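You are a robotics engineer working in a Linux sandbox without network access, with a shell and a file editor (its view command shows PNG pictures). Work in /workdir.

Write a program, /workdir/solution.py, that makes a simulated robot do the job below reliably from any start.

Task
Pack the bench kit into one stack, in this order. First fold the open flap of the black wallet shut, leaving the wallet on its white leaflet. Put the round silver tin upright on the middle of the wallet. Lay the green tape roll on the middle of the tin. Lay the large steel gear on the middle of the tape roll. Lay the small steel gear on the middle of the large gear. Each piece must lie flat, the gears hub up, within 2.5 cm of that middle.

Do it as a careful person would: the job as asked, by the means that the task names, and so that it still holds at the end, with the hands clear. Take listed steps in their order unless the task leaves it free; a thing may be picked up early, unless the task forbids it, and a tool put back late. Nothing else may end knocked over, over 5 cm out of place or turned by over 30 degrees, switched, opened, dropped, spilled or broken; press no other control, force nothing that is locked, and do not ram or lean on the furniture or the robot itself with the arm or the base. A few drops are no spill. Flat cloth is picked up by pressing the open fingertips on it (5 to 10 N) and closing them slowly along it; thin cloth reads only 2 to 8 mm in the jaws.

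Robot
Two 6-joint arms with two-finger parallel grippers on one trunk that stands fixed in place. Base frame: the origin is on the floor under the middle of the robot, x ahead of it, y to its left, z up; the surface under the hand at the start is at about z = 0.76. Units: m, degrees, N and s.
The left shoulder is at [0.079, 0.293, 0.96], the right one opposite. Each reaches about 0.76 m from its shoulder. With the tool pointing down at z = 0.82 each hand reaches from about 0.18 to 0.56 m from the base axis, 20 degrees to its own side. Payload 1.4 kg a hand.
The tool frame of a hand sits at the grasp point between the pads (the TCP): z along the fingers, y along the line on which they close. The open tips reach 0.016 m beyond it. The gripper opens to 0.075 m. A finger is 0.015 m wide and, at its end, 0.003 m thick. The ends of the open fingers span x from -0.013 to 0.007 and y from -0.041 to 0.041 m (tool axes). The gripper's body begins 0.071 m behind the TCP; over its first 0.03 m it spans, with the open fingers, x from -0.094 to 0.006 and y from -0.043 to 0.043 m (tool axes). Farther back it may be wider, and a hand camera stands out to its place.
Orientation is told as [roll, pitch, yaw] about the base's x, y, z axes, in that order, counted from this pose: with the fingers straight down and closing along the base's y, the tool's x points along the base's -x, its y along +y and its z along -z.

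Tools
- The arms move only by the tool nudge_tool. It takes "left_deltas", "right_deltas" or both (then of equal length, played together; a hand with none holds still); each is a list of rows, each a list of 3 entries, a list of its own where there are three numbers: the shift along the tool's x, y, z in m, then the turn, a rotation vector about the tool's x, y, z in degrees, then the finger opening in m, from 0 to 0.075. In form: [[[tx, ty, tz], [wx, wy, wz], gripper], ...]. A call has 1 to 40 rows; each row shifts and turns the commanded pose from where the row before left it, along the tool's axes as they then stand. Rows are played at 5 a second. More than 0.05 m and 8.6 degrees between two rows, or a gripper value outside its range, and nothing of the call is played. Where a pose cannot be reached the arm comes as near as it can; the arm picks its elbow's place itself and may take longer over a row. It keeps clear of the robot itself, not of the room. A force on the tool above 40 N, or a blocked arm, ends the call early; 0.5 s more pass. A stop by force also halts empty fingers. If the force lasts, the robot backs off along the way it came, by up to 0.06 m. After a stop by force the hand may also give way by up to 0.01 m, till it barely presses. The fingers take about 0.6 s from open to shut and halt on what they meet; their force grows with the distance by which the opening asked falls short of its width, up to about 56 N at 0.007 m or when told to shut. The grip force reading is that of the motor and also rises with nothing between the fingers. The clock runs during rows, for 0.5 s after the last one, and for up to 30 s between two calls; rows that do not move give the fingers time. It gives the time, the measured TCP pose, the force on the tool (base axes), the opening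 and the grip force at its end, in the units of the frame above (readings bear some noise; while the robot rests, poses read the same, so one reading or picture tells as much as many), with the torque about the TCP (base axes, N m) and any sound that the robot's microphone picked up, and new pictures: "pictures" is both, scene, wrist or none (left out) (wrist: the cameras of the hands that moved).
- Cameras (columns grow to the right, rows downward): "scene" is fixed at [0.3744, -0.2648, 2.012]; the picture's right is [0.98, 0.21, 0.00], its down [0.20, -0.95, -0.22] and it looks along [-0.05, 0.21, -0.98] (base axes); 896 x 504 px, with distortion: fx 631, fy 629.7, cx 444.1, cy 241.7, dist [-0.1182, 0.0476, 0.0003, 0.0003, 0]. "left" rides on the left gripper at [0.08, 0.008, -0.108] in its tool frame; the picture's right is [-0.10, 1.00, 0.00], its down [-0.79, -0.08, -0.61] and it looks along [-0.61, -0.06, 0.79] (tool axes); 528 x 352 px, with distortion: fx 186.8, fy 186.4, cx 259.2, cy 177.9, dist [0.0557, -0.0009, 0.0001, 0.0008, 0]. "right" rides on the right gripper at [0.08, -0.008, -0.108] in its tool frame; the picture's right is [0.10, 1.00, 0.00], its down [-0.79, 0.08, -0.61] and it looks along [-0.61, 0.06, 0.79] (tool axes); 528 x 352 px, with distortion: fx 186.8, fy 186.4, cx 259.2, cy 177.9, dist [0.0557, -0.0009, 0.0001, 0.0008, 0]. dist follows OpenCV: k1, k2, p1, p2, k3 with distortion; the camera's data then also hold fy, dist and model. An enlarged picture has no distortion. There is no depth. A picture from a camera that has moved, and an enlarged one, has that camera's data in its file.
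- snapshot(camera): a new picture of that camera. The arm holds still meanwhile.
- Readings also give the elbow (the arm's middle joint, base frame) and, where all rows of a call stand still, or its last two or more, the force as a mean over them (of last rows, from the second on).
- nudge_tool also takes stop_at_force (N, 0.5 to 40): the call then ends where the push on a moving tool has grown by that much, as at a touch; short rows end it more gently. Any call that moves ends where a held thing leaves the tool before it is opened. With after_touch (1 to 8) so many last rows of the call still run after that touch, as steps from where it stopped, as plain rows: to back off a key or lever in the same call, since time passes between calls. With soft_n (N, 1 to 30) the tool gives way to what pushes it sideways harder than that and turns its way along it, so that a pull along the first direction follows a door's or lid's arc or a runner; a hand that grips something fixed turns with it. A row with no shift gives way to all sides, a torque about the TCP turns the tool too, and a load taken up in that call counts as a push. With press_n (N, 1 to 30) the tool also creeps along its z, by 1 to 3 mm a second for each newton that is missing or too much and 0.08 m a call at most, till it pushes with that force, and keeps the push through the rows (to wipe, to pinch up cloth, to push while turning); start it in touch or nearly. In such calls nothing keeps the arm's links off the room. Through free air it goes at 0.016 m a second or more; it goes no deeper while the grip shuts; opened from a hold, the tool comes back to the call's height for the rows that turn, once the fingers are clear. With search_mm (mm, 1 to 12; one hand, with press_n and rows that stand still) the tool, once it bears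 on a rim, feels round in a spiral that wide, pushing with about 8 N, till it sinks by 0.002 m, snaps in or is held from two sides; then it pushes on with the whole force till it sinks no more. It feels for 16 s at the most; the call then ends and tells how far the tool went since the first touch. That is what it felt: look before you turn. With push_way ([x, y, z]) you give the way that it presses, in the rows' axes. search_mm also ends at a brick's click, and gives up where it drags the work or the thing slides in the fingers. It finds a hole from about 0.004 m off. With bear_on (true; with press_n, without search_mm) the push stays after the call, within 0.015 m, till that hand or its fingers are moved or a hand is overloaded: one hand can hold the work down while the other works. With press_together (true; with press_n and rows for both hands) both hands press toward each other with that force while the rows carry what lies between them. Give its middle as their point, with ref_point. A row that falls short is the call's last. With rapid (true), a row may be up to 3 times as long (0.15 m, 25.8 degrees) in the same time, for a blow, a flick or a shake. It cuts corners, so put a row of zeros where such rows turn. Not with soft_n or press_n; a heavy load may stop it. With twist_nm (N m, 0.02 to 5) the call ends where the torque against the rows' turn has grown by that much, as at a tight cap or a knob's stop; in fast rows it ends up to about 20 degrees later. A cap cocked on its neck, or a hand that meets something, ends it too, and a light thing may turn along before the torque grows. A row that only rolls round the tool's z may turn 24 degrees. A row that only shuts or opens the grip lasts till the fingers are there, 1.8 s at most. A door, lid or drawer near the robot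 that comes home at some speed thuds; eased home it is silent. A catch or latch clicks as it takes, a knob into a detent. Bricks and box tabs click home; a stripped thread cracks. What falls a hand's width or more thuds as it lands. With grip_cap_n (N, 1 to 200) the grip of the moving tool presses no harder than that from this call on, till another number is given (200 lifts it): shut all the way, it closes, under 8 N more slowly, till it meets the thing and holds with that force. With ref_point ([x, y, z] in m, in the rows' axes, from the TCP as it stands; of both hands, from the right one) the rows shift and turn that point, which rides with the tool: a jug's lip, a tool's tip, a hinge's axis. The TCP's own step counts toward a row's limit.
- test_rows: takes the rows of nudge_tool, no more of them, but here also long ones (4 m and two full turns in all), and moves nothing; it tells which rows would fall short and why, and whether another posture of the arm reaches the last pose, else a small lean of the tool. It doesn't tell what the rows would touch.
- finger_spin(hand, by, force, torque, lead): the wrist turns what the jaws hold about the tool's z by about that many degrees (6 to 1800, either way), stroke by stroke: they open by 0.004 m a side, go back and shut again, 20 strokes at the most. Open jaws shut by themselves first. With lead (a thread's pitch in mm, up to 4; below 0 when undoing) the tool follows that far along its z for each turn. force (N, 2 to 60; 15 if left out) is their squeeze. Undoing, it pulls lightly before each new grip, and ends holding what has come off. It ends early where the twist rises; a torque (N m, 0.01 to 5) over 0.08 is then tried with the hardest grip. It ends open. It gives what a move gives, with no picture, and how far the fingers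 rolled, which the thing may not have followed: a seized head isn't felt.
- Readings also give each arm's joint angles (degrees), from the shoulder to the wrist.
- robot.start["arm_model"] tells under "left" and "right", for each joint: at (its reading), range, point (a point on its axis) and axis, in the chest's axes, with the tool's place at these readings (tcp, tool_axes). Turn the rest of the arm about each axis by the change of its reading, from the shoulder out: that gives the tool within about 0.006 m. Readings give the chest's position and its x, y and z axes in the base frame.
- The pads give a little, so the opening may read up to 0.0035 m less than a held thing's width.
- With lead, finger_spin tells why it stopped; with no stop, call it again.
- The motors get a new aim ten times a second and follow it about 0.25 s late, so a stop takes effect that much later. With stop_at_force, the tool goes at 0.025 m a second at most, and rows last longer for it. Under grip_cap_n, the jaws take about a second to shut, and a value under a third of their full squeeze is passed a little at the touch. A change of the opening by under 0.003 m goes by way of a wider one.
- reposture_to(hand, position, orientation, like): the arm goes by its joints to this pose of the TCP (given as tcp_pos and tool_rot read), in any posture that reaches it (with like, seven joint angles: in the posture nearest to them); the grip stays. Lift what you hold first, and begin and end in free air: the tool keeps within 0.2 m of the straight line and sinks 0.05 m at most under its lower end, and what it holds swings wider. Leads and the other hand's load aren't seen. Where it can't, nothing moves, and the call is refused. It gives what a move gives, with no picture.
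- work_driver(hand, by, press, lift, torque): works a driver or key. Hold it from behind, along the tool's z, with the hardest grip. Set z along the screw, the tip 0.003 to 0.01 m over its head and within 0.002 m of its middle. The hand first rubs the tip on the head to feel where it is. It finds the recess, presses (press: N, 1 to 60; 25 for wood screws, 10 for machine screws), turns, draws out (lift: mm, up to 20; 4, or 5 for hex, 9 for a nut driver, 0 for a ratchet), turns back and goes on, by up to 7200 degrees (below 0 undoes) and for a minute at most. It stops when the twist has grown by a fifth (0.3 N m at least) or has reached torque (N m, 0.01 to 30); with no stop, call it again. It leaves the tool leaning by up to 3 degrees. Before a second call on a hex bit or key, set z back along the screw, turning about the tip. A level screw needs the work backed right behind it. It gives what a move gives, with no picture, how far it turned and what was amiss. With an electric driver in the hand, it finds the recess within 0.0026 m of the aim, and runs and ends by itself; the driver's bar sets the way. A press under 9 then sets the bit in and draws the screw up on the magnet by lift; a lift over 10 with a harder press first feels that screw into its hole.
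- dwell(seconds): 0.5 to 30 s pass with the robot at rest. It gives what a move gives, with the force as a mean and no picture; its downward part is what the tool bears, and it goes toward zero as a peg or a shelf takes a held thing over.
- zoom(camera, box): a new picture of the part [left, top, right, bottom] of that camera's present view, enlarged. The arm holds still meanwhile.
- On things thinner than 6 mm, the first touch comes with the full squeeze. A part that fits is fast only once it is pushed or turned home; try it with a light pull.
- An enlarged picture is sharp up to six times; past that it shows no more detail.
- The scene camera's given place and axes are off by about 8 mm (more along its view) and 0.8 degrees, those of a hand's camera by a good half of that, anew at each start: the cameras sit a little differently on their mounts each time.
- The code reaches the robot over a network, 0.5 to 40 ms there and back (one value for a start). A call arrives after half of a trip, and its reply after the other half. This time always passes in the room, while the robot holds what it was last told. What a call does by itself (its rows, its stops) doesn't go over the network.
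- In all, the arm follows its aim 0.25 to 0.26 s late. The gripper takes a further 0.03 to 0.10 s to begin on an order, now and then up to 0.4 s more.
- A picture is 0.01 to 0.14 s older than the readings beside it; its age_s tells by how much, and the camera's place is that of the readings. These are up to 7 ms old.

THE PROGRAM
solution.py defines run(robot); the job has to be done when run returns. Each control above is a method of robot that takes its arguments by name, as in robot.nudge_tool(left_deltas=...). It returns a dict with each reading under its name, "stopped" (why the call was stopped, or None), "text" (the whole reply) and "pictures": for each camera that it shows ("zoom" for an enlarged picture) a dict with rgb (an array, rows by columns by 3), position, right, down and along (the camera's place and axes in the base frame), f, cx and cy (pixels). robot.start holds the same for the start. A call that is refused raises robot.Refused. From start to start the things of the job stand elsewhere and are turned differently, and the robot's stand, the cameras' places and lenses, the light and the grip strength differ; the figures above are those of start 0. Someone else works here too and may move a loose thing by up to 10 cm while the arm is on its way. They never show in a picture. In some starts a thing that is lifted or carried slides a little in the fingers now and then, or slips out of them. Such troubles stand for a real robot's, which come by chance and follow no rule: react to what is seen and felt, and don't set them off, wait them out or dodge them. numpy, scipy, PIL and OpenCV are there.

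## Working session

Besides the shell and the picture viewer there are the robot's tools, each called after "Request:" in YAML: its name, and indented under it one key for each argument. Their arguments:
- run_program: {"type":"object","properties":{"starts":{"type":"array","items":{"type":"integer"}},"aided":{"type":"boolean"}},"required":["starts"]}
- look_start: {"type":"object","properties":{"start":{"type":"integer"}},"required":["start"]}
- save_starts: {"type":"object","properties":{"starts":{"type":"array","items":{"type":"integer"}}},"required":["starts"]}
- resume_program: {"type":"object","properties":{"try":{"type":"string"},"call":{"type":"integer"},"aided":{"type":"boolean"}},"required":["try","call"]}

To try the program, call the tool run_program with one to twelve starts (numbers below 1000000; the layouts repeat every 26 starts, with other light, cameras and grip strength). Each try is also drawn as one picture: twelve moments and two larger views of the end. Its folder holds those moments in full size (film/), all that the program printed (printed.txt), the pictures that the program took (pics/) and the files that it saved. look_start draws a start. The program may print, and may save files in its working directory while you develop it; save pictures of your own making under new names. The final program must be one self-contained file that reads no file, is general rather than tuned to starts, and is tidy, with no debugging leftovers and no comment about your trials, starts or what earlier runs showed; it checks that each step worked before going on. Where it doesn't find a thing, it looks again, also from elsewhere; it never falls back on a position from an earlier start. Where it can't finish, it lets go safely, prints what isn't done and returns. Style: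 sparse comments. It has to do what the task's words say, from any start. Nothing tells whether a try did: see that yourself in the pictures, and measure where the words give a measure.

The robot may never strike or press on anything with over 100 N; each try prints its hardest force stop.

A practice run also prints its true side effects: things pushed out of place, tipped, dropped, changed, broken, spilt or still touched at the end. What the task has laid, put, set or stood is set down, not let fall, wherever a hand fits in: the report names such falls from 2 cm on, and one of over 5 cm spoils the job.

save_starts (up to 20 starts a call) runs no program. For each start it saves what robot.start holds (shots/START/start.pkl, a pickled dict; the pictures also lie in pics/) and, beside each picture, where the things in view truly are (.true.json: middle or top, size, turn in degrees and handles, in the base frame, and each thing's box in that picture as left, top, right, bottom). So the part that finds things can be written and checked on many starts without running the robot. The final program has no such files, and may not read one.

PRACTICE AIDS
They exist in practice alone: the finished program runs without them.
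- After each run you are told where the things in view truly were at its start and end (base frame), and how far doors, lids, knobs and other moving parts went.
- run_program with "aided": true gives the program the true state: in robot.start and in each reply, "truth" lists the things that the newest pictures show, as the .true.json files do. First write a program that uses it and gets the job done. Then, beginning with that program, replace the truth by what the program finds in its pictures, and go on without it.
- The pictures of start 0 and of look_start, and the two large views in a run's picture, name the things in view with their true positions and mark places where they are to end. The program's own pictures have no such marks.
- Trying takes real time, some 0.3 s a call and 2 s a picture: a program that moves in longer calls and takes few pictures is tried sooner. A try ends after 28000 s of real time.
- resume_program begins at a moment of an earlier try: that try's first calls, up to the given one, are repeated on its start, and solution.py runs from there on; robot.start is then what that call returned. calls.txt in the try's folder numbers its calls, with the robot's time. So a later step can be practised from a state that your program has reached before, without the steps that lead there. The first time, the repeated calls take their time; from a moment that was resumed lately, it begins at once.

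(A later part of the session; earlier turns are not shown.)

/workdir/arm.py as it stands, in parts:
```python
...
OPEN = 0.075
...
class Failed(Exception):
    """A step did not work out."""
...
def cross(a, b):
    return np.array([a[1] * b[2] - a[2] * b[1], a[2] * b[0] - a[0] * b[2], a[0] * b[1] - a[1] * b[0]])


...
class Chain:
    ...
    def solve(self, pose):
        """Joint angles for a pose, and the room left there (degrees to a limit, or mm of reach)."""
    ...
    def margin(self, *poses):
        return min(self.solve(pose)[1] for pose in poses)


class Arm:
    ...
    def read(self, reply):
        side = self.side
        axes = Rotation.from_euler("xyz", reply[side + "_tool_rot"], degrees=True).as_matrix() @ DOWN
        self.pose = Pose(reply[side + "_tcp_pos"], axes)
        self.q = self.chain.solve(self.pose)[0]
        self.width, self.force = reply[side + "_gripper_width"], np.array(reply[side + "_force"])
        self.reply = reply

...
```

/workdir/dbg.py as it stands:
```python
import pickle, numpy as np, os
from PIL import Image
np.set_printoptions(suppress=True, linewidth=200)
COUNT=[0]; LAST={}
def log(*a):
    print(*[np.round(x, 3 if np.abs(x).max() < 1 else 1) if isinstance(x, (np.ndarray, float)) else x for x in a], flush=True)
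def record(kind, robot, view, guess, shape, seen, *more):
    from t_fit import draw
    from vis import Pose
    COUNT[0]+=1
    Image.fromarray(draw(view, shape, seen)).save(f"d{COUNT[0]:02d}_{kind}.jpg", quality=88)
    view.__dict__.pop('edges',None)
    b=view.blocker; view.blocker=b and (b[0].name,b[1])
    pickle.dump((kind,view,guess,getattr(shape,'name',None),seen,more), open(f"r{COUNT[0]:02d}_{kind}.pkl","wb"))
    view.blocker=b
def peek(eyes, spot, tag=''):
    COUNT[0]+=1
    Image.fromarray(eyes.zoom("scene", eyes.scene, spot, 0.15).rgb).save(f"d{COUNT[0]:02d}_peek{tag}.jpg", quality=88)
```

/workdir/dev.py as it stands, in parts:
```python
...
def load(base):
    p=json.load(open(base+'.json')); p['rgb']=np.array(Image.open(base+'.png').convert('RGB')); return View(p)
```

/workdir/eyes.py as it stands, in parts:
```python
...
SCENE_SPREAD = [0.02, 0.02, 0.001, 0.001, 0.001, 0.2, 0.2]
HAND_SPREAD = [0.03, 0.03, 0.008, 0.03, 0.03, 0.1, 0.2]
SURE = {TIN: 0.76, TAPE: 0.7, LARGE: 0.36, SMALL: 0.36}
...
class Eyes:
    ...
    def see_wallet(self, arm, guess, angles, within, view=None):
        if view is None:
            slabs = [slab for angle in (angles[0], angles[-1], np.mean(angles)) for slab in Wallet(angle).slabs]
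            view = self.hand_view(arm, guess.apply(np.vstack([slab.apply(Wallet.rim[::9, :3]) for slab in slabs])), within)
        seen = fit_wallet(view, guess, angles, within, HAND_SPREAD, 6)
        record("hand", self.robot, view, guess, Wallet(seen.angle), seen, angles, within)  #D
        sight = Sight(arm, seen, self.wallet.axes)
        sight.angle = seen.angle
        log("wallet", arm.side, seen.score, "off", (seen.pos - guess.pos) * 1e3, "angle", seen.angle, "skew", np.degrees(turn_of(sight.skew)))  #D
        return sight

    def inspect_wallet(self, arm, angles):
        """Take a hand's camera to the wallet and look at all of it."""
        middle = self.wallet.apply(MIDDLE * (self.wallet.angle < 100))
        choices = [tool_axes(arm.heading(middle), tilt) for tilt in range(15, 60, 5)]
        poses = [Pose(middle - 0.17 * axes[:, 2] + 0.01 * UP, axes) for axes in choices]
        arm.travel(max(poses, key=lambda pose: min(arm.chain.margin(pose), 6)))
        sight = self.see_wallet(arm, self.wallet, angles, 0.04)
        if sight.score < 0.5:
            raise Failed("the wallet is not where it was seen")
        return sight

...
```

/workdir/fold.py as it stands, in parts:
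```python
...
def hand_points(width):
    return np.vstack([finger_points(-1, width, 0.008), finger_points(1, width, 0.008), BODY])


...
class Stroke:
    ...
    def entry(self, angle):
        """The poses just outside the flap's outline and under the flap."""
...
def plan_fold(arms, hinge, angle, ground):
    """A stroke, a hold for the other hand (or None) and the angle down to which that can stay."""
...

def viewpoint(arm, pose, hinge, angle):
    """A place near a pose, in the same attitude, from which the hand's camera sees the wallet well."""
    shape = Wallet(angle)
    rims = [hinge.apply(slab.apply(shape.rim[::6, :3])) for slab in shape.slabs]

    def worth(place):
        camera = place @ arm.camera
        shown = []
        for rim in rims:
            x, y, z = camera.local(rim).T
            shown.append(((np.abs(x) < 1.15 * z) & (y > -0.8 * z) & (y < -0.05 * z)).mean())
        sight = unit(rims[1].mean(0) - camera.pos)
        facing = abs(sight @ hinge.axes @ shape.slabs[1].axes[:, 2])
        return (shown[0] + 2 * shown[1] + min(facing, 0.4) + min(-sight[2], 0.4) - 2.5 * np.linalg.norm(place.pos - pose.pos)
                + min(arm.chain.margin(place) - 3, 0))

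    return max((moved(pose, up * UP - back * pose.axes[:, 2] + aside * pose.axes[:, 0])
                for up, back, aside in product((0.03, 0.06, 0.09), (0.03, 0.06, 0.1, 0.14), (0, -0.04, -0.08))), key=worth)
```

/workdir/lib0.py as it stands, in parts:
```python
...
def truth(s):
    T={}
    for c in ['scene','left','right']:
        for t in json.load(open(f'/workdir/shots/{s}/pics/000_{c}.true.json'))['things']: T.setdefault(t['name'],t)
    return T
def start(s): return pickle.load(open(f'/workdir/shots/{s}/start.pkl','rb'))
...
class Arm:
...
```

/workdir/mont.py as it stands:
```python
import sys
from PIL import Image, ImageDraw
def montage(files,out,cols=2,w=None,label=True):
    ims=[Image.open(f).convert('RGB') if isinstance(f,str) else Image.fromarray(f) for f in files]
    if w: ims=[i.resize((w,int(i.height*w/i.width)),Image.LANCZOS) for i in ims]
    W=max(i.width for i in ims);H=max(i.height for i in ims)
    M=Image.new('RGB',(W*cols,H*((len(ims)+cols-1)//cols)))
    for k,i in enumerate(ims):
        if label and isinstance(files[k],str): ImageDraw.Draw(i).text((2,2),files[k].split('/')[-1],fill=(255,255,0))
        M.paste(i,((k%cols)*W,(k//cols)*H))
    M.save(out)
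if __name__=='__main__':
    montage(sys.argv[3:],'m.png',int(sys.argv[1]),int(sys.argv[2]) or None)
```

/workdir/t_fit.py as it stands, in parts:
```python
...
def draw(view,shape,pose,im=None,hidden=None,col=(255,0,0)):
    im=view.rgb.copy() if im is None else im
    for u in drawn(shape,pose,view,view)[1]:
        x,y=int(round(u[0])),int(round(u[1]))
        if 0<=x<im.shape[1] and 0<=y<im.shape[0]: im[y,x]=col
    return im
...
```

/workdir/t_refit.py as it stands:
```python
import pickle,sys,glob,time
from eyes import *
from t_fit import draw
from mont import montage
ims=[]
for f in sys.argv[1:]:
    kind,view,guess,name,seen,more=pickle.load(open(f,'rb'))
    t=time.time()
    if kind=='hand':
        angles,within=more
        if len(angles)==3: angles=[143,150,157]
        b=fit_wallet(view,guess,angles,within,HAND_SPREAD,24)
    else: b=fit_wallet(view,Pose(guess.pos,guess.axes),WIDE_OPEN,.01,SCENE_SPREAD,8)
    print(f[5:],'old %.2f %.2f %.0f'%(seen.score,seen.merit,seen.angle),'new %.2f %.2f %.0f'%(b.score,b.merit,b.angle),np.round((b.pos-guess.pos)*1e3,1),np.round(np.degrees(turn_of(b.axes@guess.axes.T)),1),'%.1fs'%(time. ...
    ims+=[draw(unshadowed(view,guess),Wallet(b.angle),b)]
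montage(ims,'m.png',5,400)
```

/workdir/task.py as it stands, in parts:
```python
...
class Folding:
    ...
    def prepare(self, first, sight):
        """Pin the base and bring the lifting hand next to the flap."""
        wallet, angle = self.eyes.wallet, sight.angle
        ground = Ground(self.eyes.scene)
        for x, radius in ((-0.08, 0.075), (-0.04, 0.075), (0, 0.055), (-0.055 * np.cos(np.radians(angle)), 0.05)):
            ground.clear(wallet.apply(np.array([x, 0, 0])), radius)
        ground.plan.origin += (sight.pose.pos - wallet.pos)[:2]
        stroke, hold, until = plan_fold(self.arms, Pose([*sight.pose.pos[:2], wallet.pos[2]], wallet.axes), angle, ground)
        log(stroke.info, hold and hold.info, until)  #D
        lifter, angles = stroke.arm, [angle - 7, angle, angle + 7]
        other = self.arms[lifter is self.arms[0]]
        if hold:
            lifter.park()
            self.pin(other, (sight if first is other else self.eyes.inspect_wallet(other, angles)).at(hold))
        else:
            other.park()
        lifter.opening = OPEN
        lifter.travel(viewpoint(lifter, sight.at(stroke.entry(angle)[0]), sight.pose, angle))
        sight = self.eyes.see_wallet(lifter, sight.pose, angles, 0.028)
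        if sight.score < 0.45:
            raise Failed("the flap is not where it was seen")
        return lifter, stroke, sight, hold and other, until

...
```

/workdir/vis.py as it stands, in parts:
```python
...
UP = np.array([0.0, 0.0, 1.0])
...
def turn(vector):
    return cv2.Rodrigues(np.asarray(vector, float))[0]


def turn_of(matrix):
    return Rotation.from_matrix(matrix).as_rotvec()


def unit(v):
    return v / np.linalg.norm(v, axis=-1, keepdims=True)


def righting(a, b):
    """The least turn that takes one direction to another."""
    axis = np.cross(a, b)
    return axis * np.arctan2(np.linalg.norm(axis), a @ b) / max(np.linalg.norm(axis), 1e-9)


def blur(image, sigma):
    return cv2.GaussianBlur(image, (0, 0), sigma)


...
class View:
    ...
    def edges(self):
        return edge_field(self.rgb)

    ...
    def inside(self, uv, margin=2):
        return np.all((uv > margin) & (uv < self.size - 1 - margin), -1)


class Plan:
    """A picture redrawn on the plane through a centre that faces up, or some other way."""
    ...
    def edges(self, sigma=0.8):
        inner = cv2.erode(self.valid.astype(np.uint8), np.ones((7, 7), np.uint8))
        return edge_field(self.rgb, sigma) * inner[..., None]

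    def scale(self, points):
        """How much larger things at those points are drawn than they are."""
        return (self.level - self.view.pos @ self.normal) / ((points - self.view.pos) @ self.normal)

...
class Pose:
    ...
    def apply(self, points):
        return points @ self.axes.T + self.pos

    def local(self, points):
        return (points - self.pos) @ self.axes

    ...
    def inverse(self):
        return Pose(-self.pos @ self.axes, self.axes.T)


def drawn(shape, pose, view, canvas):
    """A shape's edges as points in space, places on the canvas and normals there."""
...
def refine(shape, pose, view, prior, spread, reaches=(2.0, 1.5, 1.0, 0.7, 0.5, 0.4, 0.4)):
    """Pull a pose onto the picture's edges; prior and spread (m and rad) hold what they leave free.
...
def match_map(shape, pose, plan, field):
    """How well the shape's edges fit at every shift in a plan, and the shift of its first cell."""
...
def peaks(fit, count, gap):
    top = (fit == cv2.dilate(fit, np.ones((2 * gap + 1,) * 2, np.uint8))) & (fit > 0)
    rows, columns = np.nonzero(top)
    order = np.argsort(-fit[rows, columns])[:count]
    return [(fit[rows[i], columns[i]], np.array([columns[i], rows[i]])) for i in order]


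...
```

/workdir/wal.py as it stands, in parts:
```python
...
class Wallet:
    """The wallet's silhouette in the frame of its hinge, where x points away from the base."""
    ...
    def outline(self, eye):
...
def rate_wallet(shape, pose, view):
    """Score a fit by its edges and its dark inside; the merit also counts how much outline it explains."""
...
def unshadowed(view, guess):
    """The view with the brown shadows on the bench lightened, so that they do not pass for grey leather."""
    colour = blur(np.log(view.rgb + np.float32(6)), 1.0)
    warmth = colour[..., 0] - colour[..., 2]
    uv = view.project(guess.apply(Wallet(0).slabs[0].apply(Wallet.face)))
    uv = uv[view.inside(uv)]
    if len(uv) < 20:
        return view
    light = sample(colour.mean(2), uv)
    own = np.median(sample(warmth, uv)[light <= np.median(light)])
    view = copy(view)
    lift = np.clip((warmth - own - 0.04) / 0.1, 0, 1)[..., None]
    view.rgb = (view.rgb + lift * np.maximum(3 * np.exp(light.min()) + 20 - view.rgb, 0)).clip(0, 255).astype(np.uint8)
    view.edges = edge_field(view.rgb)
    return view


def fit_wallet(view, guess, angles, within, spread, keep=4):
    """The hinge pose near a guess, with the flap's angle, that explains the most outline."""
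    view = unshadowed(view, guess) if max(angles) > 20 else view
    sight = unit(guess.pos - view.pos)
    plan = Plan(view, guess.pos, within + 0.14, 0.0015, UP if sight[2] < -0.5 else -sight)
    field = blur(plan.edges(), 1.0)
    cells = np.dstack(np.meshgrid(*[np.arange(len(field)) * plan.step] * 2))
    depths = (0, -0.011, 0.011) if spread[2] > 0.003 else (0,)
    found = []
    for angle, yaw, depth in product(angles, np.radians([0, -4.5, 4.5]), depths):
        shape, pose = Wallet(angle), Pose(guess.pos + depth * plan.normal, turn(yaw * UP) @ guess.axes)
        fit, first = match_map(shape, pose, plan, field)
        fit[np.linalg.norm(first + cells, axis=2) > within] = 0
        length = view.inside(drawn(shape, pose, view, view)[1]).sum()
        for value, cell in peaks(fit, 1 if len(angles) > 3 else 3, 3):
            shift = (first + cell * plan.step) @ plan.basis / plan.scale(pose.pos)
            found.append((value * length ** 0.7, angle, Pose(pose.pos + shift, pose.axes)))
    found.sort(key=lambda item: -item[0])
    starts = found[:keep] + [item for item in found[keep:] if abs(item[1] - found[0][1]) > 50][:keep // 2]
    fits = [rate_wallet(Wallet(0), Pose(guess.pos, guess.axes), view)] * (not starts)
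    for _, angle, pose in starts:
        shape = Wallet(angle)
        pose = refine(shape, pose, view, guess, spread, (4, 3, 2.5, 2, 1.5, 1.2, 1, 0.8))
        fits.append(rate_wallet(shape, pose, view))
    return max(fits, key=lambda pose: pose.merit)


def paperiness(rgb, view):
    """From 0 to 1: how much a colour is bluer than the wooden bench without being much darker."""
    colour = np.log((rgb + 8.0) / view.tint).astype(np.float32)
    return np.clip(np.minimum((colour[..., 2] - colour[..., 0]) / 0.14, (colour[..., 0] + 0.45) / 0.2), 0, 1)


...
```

View /workdir/m.png

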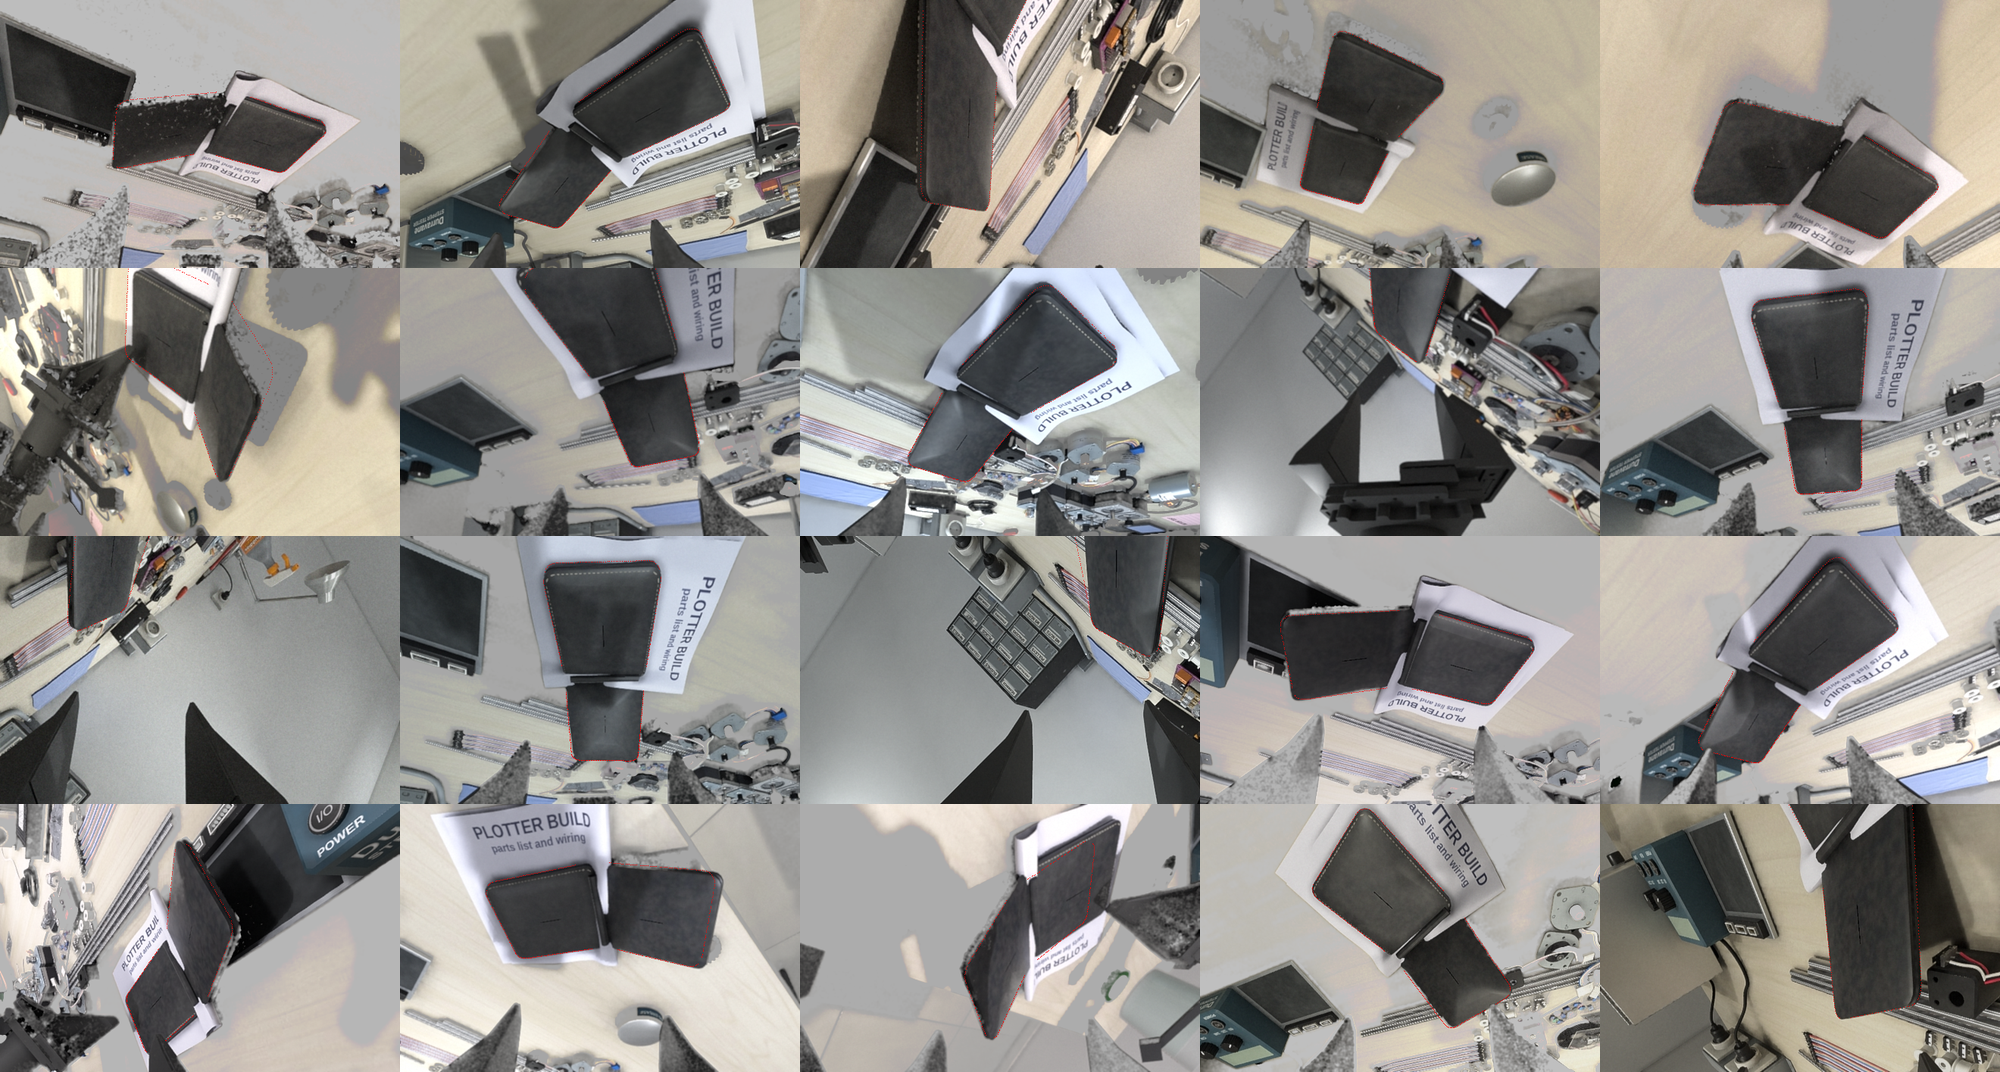

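```bash
cd /workdir && cat > t_brute.py <<'E'
import pickle,sys,glob,time
from eyes import *
from t_fit import draw
from mont import montage
ims=[]
rng=np.random.default_rng(0)
for f in sys.argv[1:]:
    kind,view,guess,name,seen,(angles,within)=pickle.load(open(f,'rb'))
    print(view.f,view.centre,view.size,guess.local(view.pos))
    fits=[]
    t=time.time()
    v=unshadowed(view,guess)
    for i in range(700):
        sh=Wallet(rng.uniform(143,157))
        p=Pose(guess.pos+rng.normal(size=3)*[.02,.02,.015],turn(rng.normal(size=3)*[.05,.05,.06])@guess.axes)
        p=refine(sh,p,v,guess,[.05,.05,.05,.15,.15,.15,.1],(8,6,4,3,2.5,2,1.5,1.2,1,0.8))
        fits.append(rate_wallet(sh,p,v))
    fits.sort(key=lambda p:-p.merit)
    b=fits[0]
    print(f,'old %.2f %.2f %.0f'%(seen.score,seen.merit,seen.angle),'new %.2f %.2f %.0f'%(b.score,b.merit,b.angle),np.round((b.pos-guess.pos)*1e3,1),np.round(np.degrees(turn_of(b.axes@guess.axes.T)),1),[round(float(p.merit),2) for p in fits[:8]],'%.0fs'%(time.time()-t))
    ims+=[draw(view,Wallet(150),guess),draw(view,Wallet(b.angle),b)]
montage(ims,'m.png',2,800)
E
python3 t_brute.py runs/020_start10/r04_hand.pkl runs/020_start4/r03_hand.pkl
```

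```text
[405.2 405.2] [161.7 369.5] [528 354] [0.15893811 0.15789036 0.22387026]
runs/020_start10/r04_hand.pkl old 0.58 0.31 135 new 0.83 0.70 150 [ 16.5  10.5 -27.5] [-3.9  1.6  1.2] [0.7, 0.7, 0.7, 0.7, 0.7, 0.7, 0.7, 0.7] 15s
[356.6 356.6] [283.1 325.2] [528 354] [ 0.1462789  -0.16072771  0.18465231]
runs/020_start4/r03_hand.pkl old 0.57 0.36 149 new 0.90 0.83 149 [12.  -3.7 22.6] [-3.5 -4.1  0.4] [0.83, 0.83, 0.83, 0.82, 0.82, 0.69, 0.69, 0.69] 14s
```

View /workdir/m.png

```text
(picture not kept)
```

```bash
cd /workdir && python3 - <<'E'
s=open('wal.py').read()
old=s[s.index('def fit_wallet'):s.index('def paperiness')]
new='''def fit_wallet(view, guess, angles, within, spread, keep=4):
    """The hinge pose near a guess, with the flap's angle, that explains the most outline."""
    view = unshadowed(view, guess) if max(angles) > 20 else view
    sight, level = unit(guess.pos - view.pos), spread[2] < 0.003
    plan = Plan(view, guess.pos, within + (0.14 if level else 0.18), 0.0015, UP if level else -sight)
    field = blur(plan.edges(), 1.0)
    cells = np.dstack(np.meshgrid(*[np.arange(len(field)) * plan.step] * 2))
    found = []
    for angle, roll, depth in product(angles, (0, -0.07, 0.07), (0,) if level else (0, -0.014, 0.014)):
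        shape, pose = Wallet(angle), Pose(guess.pos + depth * plan.normal, turn(roll * plan.normal) @ guess.axes)
        fit, first = match_map(shape, pose, plan, field)
        fit[np.linalg.norm(first + cells, axis=2) > within] = 0
        length = view.inside(drawn(shape, pose, view, view)[1]).sum()
        for value, cell in peaks(fit, 1 if level and len(angles) > 3 else 3, 3):
            pos = pose.pos + (first + cell * plan.step) @ plan.basis / plan.scale(pose.pos)
            pan = righting(sight, unit(pos - view.pos)) * (0 if level else 0.7)
            found.append((value * length ** 0.7, angle, Pose(pos, turn(pan) @ pose.axes)))
    found.sort(key=lambda item: -item[0])
    starts = found[:keep] + [item for item in found[keep:] if abs(item[1] - found[0][1]) > 50][:keep // 2]
    fits = [rate_wallet(Wallet(0), Pose(guess.pos, guess.axes), view)] * (not starts)
    for _, angle, pose in starts:
        shape = Wallet(angle)
        pose = refine(shape, pose, view, guess, spread, (5, 4, 3, 2.5, 2, 1.5, 1.2, 1, 0.8))
        fits.append(rate_wallet(shape, pose, view))
    return max(fits, key=lambda pose: pose.merit)


'''
s=s.replace(old,new).replace("np.float32(6)), 1.0)","np.float32(6)), 1.4)").replace("(warmth - own - 0.04) / 0.1","(warmth - own - 0.055) / 0.12")
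open('wal.py','w').write(s)
s=open('eyes.py').read()
s=s.replace("HAND_SPREAD = [0.03, 0.03, 0.008, 0.03, 0.03, 0.1, 0.2]","HAND_SPREAD = [0.04, 0.04, 0.03, 0.08, 0.08, 0.1, 0.2]").replace("HAND_SPREAD, 6)","HAND_SPREAD, 40)")
open('eyes.py','w').write(s)
E
sed -i 's/angles,within,HAND_SPREAD,24/angles,.045,HAND_SPREAD,40/' t_refit.py
python3 t_refit.py runs/020_start*/r*_hand.pkl
```

```text
020_start1/r02_hand.pkl old 0.84 0.83 150 new 0.84 0.83 151 [15.3 23.5 -1.4] [ 1.1  0.1 -1. ] 2.2s
020_start1/r03_hand.pkl old 0.86 0.89 150 new 0.86 0.88 150 [ 9.3 14.7  6.4] [ 0.2  0.5 -3.7] 1.3s
020_start1/r04_hand.pkl old 0.53 0.19 156 new 0.48 0.14 152 [-2.1  2.3  0.7] [ 0.3  0.9 -2.1] 1.2s
020_start10/r02_hand.pkl old 0.75 0.62 142 new 0.99 0.96 149 [ 13.6 -17.8 -16.6] [-3.3  2.   2.5] 2.1s
020_start10/r03_hand.pkl old 0.88 0.88 150 new 0.97 1.03 149 [ 21.5 -12.5   2.8] [-1.9 -2.6  0.5] 1.2s
020_start10/r04_hand.pkl old 0.58 0.31 135 new 0.86 0.73 150 [ 15.6   9.9 -26.7] [-4.2  1.4  1.2] 1.2s
020_start17/r02_hand.pkl old 0.94 0.80 149 new 0.95 0.82 148 [-14.4  12.4  -4.2] [ 2.7  1.3 -3.2] 2.2s
020_start17/r03_hand.pkl old 0.76 0.72 150 new 0.82 0.81 149 [-20.5   9.4  -6.2] [-0.4  3.5 -0.9] 1.2s
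020_start17/r04_hand.pkl old 0.67 0.25 150 new 0.68 0.26 147 [ 1.9 -8.2 -8.9] [ 0.9 -0.   1.4] 1.0s
020_start20/r02_hand.pkl old 0.98 1.10 147 new 0.99 1.12 148 [ 20.  -12.8   7.8] [ 1.3 -0.5 -2.5] 2.6s
020_start20/r03_hand.pkl old 0.16 -0.06 161 new 0.68 0.21 154 [  6.7  14.3 -18.9] [-1.1  0.4  0.7] 1.1s
020_start21/r02_hand.pkl old 0.85 0.88 149 new 0.91 0.99 148 [19.3 14.3  4.6] [-1.  -0.1  1.8] 2.6s
020_start21/r03_hand.pkl old 0.30 -0.00 152 new 0.47 0.11 150 [ 14.3  -3.4 -21.6] [ 2.   1.  -1.2] 1.2s
020_start3/r02_hand.pkl old 0.73 0.69 154 new 0.89 0.96 152 [5.9 7.3 8.3] [2.9 1.8 1.3] 2.6s
020_start3/r03_hand.pkl old 0.72 0.66 150 new 0.76 0.73 150 [-1.6  0.4  2.1] [-0.4  1.6 -1.5] 1.3s
020_start3/r04_hand.pkl old 0.66 0.45 151 new 0.72 0.53 150 [-5.   0.8  4.4] [ 3.5 -2.   0. ] 1.2s
020_start4/r02_hand.pkl old 0.84 0.89 148 new 0.98 1.12 151 [-11.6   3.1  -9.5] [-3.5  4.2 -5.5] 2.2s
020_start4/r03_hand.pkl old 0.57 0.36 149 new 0.93 0.87 150 [12.1 -2.6 23.6] [-3.3 -3.7  0.1] 1.2s
020_start6/r02_hand.pkl old 0.84 0.91 151 new 0.95 1.10 154 [4.5 8.1 5.4] [ 2.6  4.5 -1.7] 2.7s
020_start6/r03_hand.pkl old 0.63 0.28 149 new 0.66 0.29 151 [-12.7   5.5  -7.1] [ 2.4  1.9 -0.7] 1.2s
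```

View /workdir/m.png

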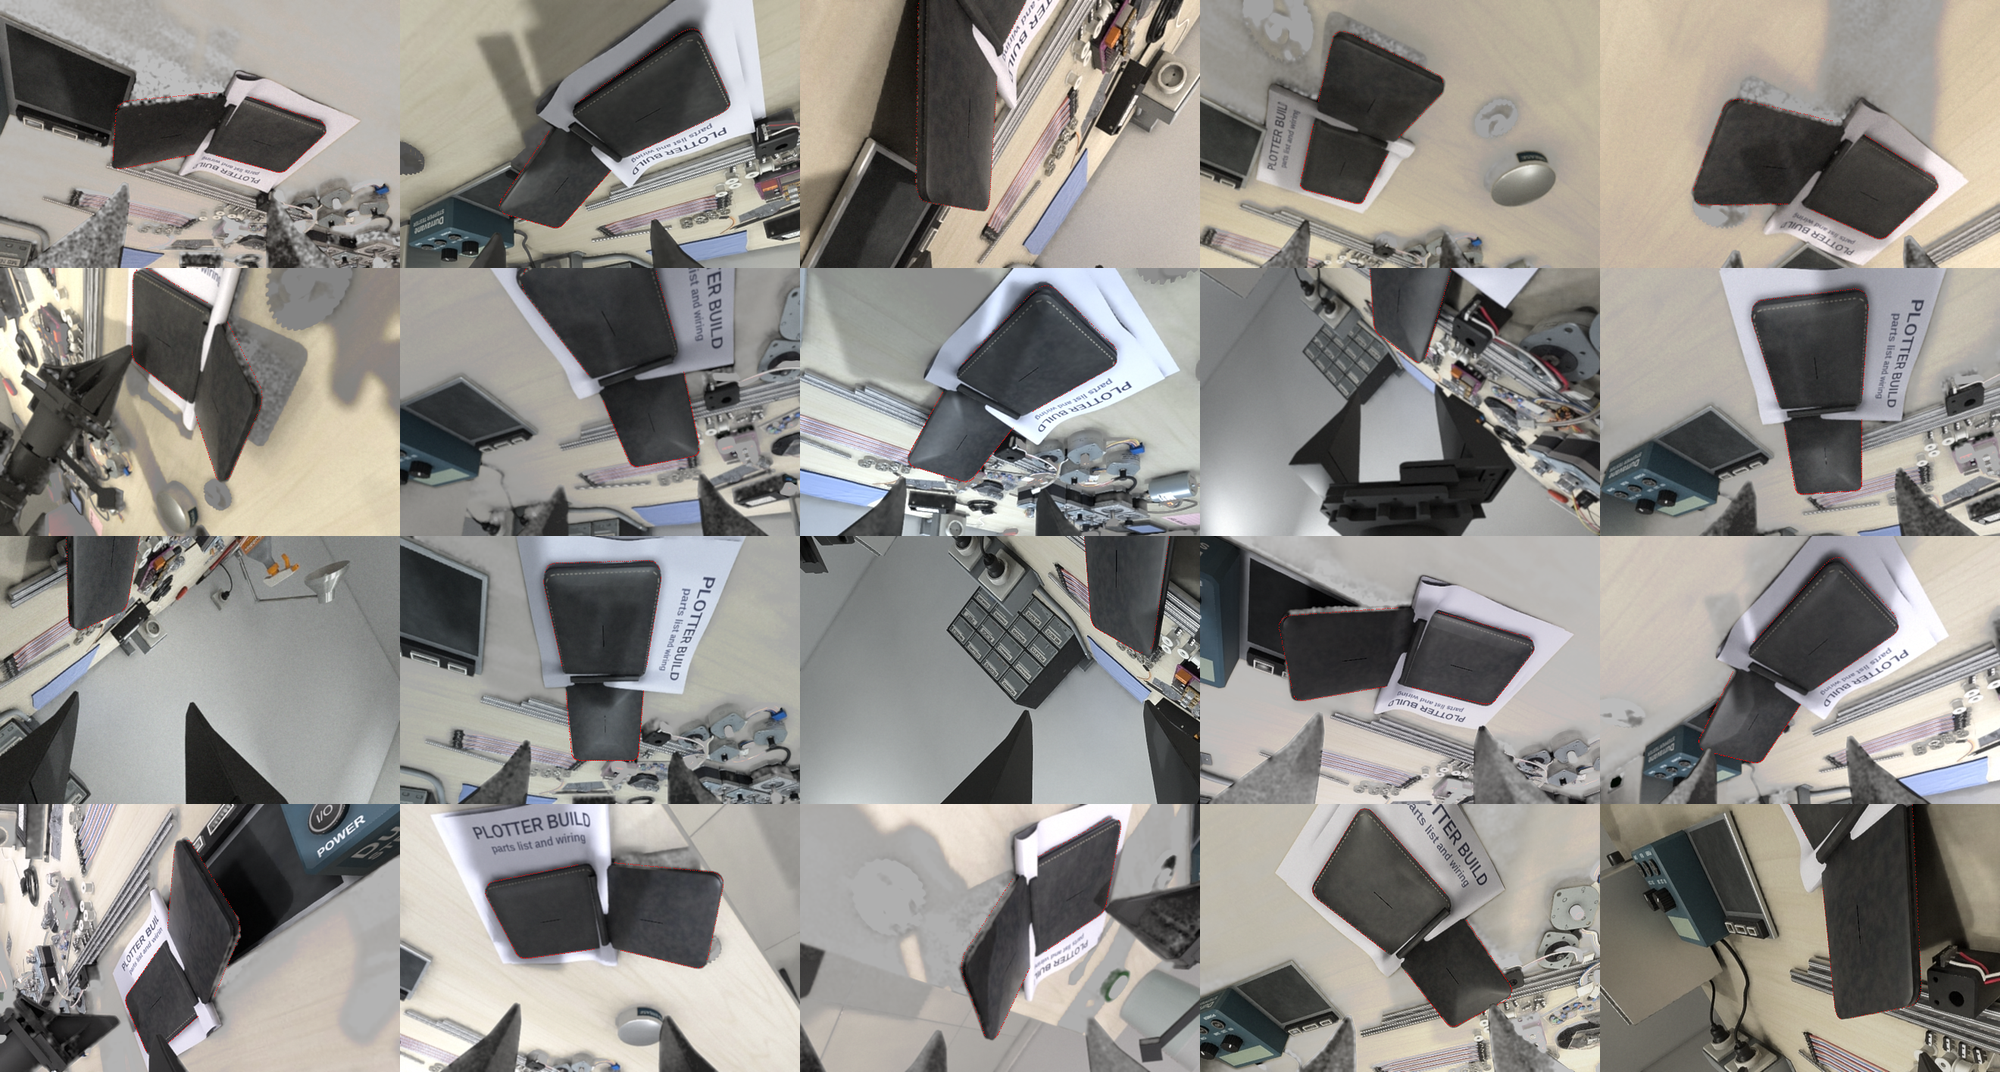

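```bash
cd /workdir && python3 - <<'E'
s=open('fold.py').read()
old=s[s.index('def viewpoint'):]
new='''def viewpoint(arm, pose, hinge, angle, hold):
    """A pose near the given one, in much the same posture, from which the hand's camera sees the wallet well."""
    shape, points = Wallet(angle), hand_points(OPEN)[::3]
    rims = [hinge.apply(slab.apply(shape.rim[::6, :3])) for slab in shape.slabs]
    holder = hold and cKDTree(hinge.apply(hold.cloud))
    sideways, pitch = unit(pose.axes[:, 0] * [1, 1, 0]), unit(np.cross(UP, pose.axes[:, 2]))
    spin = np.sign(arm.chain.solve(pose)[0][5]) * pose.axes[:, 2]
    choices = []
    for dip, roll in product((0, 0.2, 0.4), (0, 0.35, 0.7)):
        axes = turn(dip * pitch) @ turn(roll * spin) @ pose.axes
        lowest = (points @ axes[2]).min() + pose.pos[2]
        for up, back, aside in product((0, 0.03, 0.06), (0.02, 0.06, 0.1, 0.14), (-0.04, 0, 0.04, 0.08)):
            pos = pose.pos + max(TABLE + 0.095 + up - lowest, 0.03) * UP + aside * sideways + back * np.cross(UP, pitch)
            place, shown = Pose(pos, axes), []
            camera = place @ arm.camera
            for rim in rims:
                x, y, z = camera.local(rim).T
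                shown.append(((np.abs(x) < 1.1 * z) & (y > -0.74 * z) & (y < 0)).mean())
            sight = unit(rims[1].mean(0) - camera.pos)
            facing = abs(sight @ hinge.axes @ shape.slabs[1].axes[:, 2])
            worth = (2 * sum(shown) + min(facing, 0.4) + min(-sight[2], 0.4) - 2.5 * np.linalg.norm(pos - pose.pos)
                     - 0.8 * dip - 0.3 * roll)
            choices.append((worth, place))
    for _, place in sorted(choices, key=lambda choice: -choice[0]):
        if arm.chain.margin(place) > 3 and not (hold and holder.query(place.apply(points))[0].min() < 0.04):
            print("viewpoint", round(_, 2), np.round((place.pos - pose.pos) * 1e3), np.round(np.degrees(turn_of(pose.axes.T @ place.axes))))  #D
            return place
    raise Failed("there is no place from which to look at the flap")
'''
s=s.replace(old,new)
open('fold.py','w').write(s)
s=open('task.py').read()
s=s.replace("sight.pose, angle))\n        sight = self.eyes.see_wallet(lifter, sight.pose, angles, 0.028)","sight.pose, angle, hold))\n        sight = self.eyes.see_wallet(lifter, sight.pose, angles, 0.045)")
s=s.replace("if sight.score < 0.45:","if sight.score < 0.55:")
open('task.py','w').write(s)
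s=open('eyes.py').read()
s=s.replace("self.see_wallet(arm, self.wallet, angles, 0.04)","self.see_wallet(arm, self.wallet, angles, 0.05)")
s=s.replace("Wallet.rim[::9, :3]) for slab in slabs])), within)","Wallet.rim[::9, :3]) for slab in slabs])), 0.035)")
open('eyes.py','w').write(s)
E
cat > t_view.py <<'E'
from fold import *
from lib0 import start,truth
import time,sys
np.set_printoptions(precision=3,suppress=True,linewidth=200)
class R: pass
class G:
    def risk(self,p): return 0.
for n in range(26):
    r=R();r.start=start(n);T=truth(n);arms=[Arm(r,'left'),Arm(r,'right')]
    if 'wallet flap' not in T: print(n,'no');continue
    y=np.radians(T['wallet']['yaw']);hinge=Pose(T['wallet flap']['pivot'],turn(y*UP));angle=T['wallet flap']['now']
    for a in arms:
        v=View(r.start['pictures'][a.side]);a.camera=a.pose.inverse()@Pose(v.pos,v.axes)
    t=time.time()
    s,h,u=plan_fold(arms,hinge,angle,G())
    print(n,hinge.pos[:2],round(T['wallet']['yaw']),list(s.info.values()),h and h.info,u,end=' ')
    viewpoint(s.arm,hinge@s.entry(angle)[0],hinge,angle,h)
E
timeout 570 python3 t_view.py 2>&1 | sed 's/np.float64//g'
```

```text
0 [0.55 0.03] 85 ['left', -50, 62, 90, 0, (0.07), 48, 28, 34, 0.0] (-15, 15, -90, 0, 24) 60.0 viewpoint 4.5 [-43.  12. 105.] [0. 0. 0.]
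1 [ 0.667 -0.038] -82 ['right', 40, 62, -70, 0.022, (0.12), 50, 14, 32, 0.0] (-15, 40, 90, 0, 12) 60.0 viewpoint 4.42 [-85.   5. 106.] [0. 0. 0.]
2 [ 0.538 -0.058] -59 ['right', 50, 62, -70, 0, (0.15), 41, 28, 33, 0.0] (-30, 28, 90, 0, 52) 60.0 viewpoint 4.36 [-84. -15.  72.] [11.  4.  0.]
3 [ 0.616 -0.089] -78 ['right', 50, 62, -70, 0.022, (0.11), 50, 26, 33, 0.0] (0, 28, 90, 0, 17) 60.0 viewpoint 4.4 [-46. -12. 106.] [ 0.  0. 20.]
4 [ 0.391 -0.074] 144 ['left', 10, 62, 90, 0, (0.01), 48, 17, 34, 0.0] (45, 15, -90, 0, 39) 60.0 viewpoint 4.46 [-16.  12. 103.] [0. 0. 0.]
5 [ 0.634 -0.1  ] -23 ['right', 40, 69, -50, 0.022, (0.49), 44, 13, 23, 0.0] (-15, 40, -90, 0, 19) 60.0 viewpoint 3.94 [-149. -101.   98.] [18. 15.  0.]
6 [0.457 0.494] 69 ['left', -60, 69, 70, -0.022, (0.24), 47, 19, 30, 0.0] None 150.0 viewpoint 4.0 [-169.   18.   55.] [-22.   8.   0.]
7 [0.622 0.021] 62 ['left', -40, 62, 70, -0.022, (0.18), 49, 20, 30, 0.0] (-15, 28, -90, 0, 22) 60.0 viewpoint 4.29 [-102.   36.   79.] [-11.   4.   0.]
8 [ 0.486 -0.142] -81 ['right', 60, 69, -70, 0, (0.08), 39, 19, 34, 0.0] (-30, 28, 90, 0, 32) 60.0 viewpoint 4.29 [-83. -17. 103.] [0. 0. 0.]
9 [ 0.644 -0.127] -71 ['right', 50, 62, -50, 0.022, (0.14), 46, 23, 36, 0.0] (0, 40, 90, 0, 25) 60.0 viewpoint 4.18 [-40. -92.  30.] [ -0.   0. -20.]
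10 [ 0.49  -0.051] -168 ['right', -20, 62, -90, 0, (0.01), 48, 13, 34, 0.0] (-30, 40, 90, -0.018, 19) 60.0 viewpoint 4.48 [-20.  -3. 104.] [0. 0. 0.]
11 [0.557 0.093] 66 ['left', -60, 62, 70, -0.022, (0.11), 50, 12, 34, 0.0] (-15, 28, -90, 0, 21) 60.0 viewpoint 4.41 [-43.  21. 105.] [ -0.   0. -20.]
12 [ 0.515 -0.027] -43 ['right', 50, 62, -70, 0.022, (0.19), 48, 28, 32, 0.0] (-15, 28, -90, 0, 16) 60.0 viewpoint 4.31 [-89. -60.  76.] [11.  4.  0.]
13 [0.547 0.024] 92 ['left', -50, 62, 90, 0, (0.04), 48, 28, 34, 0.0] (-15, 15, -90, 0, 25) 60.0 viewpoint 4.47 [-43.  12. 105.] [0. 0. 0.]
14 [ 0.582 -0.058] 40 ['left', -40, 69, 70, -0.022, (0.22), 49, 14, 32, 0.0] (-30, 28, -45, 0, 48) 60.0 viewpoint 4.09 [-106.   85.   49.] [-22.   8.  -0.]
15 [0.616 0.048] 76 ['left', -50, 62, 70, -0.022, (0.1), 50, 18, 32, 0.0] (-15, 28, -90, 0, 23) 60.0 viewpoint 4.39 [-85.  11. 108.] [0. 0. 0.]
16 [ 0.593 -0.015] -58 ['right', 50, 69, -70, 0.022, (0.16), 49, 16, 34, 0.0] (-45, 28, 90, 0, 12) 60.0 viewpoint 4.3 [-92. -53. 105.] [-0.  0. 20.]
17 [0.655 0.08 ] 0 ['left', -20, 69, 50, -0.03, (1.5), 21, 12, 16, 0.0] (-15, 40, -45, -0.018, 35) 75.0 viewpoint 3.78 [-174.   47.   70.] [-15.  18.  20.]
18 [ 0.574 -0.05 ] -89 ['right', 50, 62, -90, 0, (0.06), 48, 26, 34, 0.0] (15, 15, 90, 0, 14) 60.0 viewpoint 4.51 [-44. -10. 107.] [0. 0. 0.]
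19 [0.643 0.081] 13 ['left', -30, 69, 50, -0.022, (0.68), 31, 15, 16, 0.0] (15, 40, -90, 0, 43) 60.0 viewpoint 3.91 [-163.   77.   77.] [-18.  15.  -0.]
20 [0.659 0.018] -23 ['right', 20, 69, -50, 0.022, (0.61), 36, 4, 20, 0.0] (-30, 40, 90, 0, 46) 60.0 viewpoint 3.91 [-166.  -70.   72.] [18. 15. -0.]
21 [ 0.649 -0.057] 27 ['left', -10, 69, 50, -0.022, (0.62), 34, 14, 20, 0.0] (30, 28, -90, -0.018, 30) 60.0 viewpoint 3.91 [-173.   50.   72.] [-18.  15.  -0.]
22 [ 0.485 -0.094] -78 ['right', 60, 62, -90, 0, (0.07), 48, 26, 34, 0.0] (-45, 28, 90, 0, 32) 60.0 viewpoint 4.5 [-41. -17. 103.] [0. 0. 0.]
23 [ 0.566 -0.002] 11 ['left', -40, 69, 70, -0.022, (0.43), 42, 15, 28, 0.0] (-15, 28, 90, 0, 52) 60.0 viewpoint 3.85 [-124.  116.   59.] [-20.  12.  20.]
24 [ 0.552 -0.011] 141 ['left', -10, 62, 90, 0, (0.01), 48, 36, 34, 0.0] (30, 40, -90, 0, 14) 60.0 viewpoint 4.46 [-15.  13. 103.] [0. 0. 0.]
25 [ 0.586 -0.005] -107 ['right', 40, 62, -90, 0.022, (0.02), 48, 18, 34, 0.0] (-15, 28, 90, 0, 16) 60.0 viewpoint 4.48 [ -7. -19. 105.] [0. 0. 0.]
```

```bash
cd /workdir && cat > solution.py <<'E'
import sys; sys.path.insert(0,'/workdir')
import task, traceback
def run(robot):
    sys.stdout=open('log.txt','w')
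    try: task.run(robot)
    except Exception: print(traceback.format_exc())
    sys.stdout.close(); sys.stdout=sys.__stdout__
E
cp solution.py dev_solution.py
```

```text
(no output)
```

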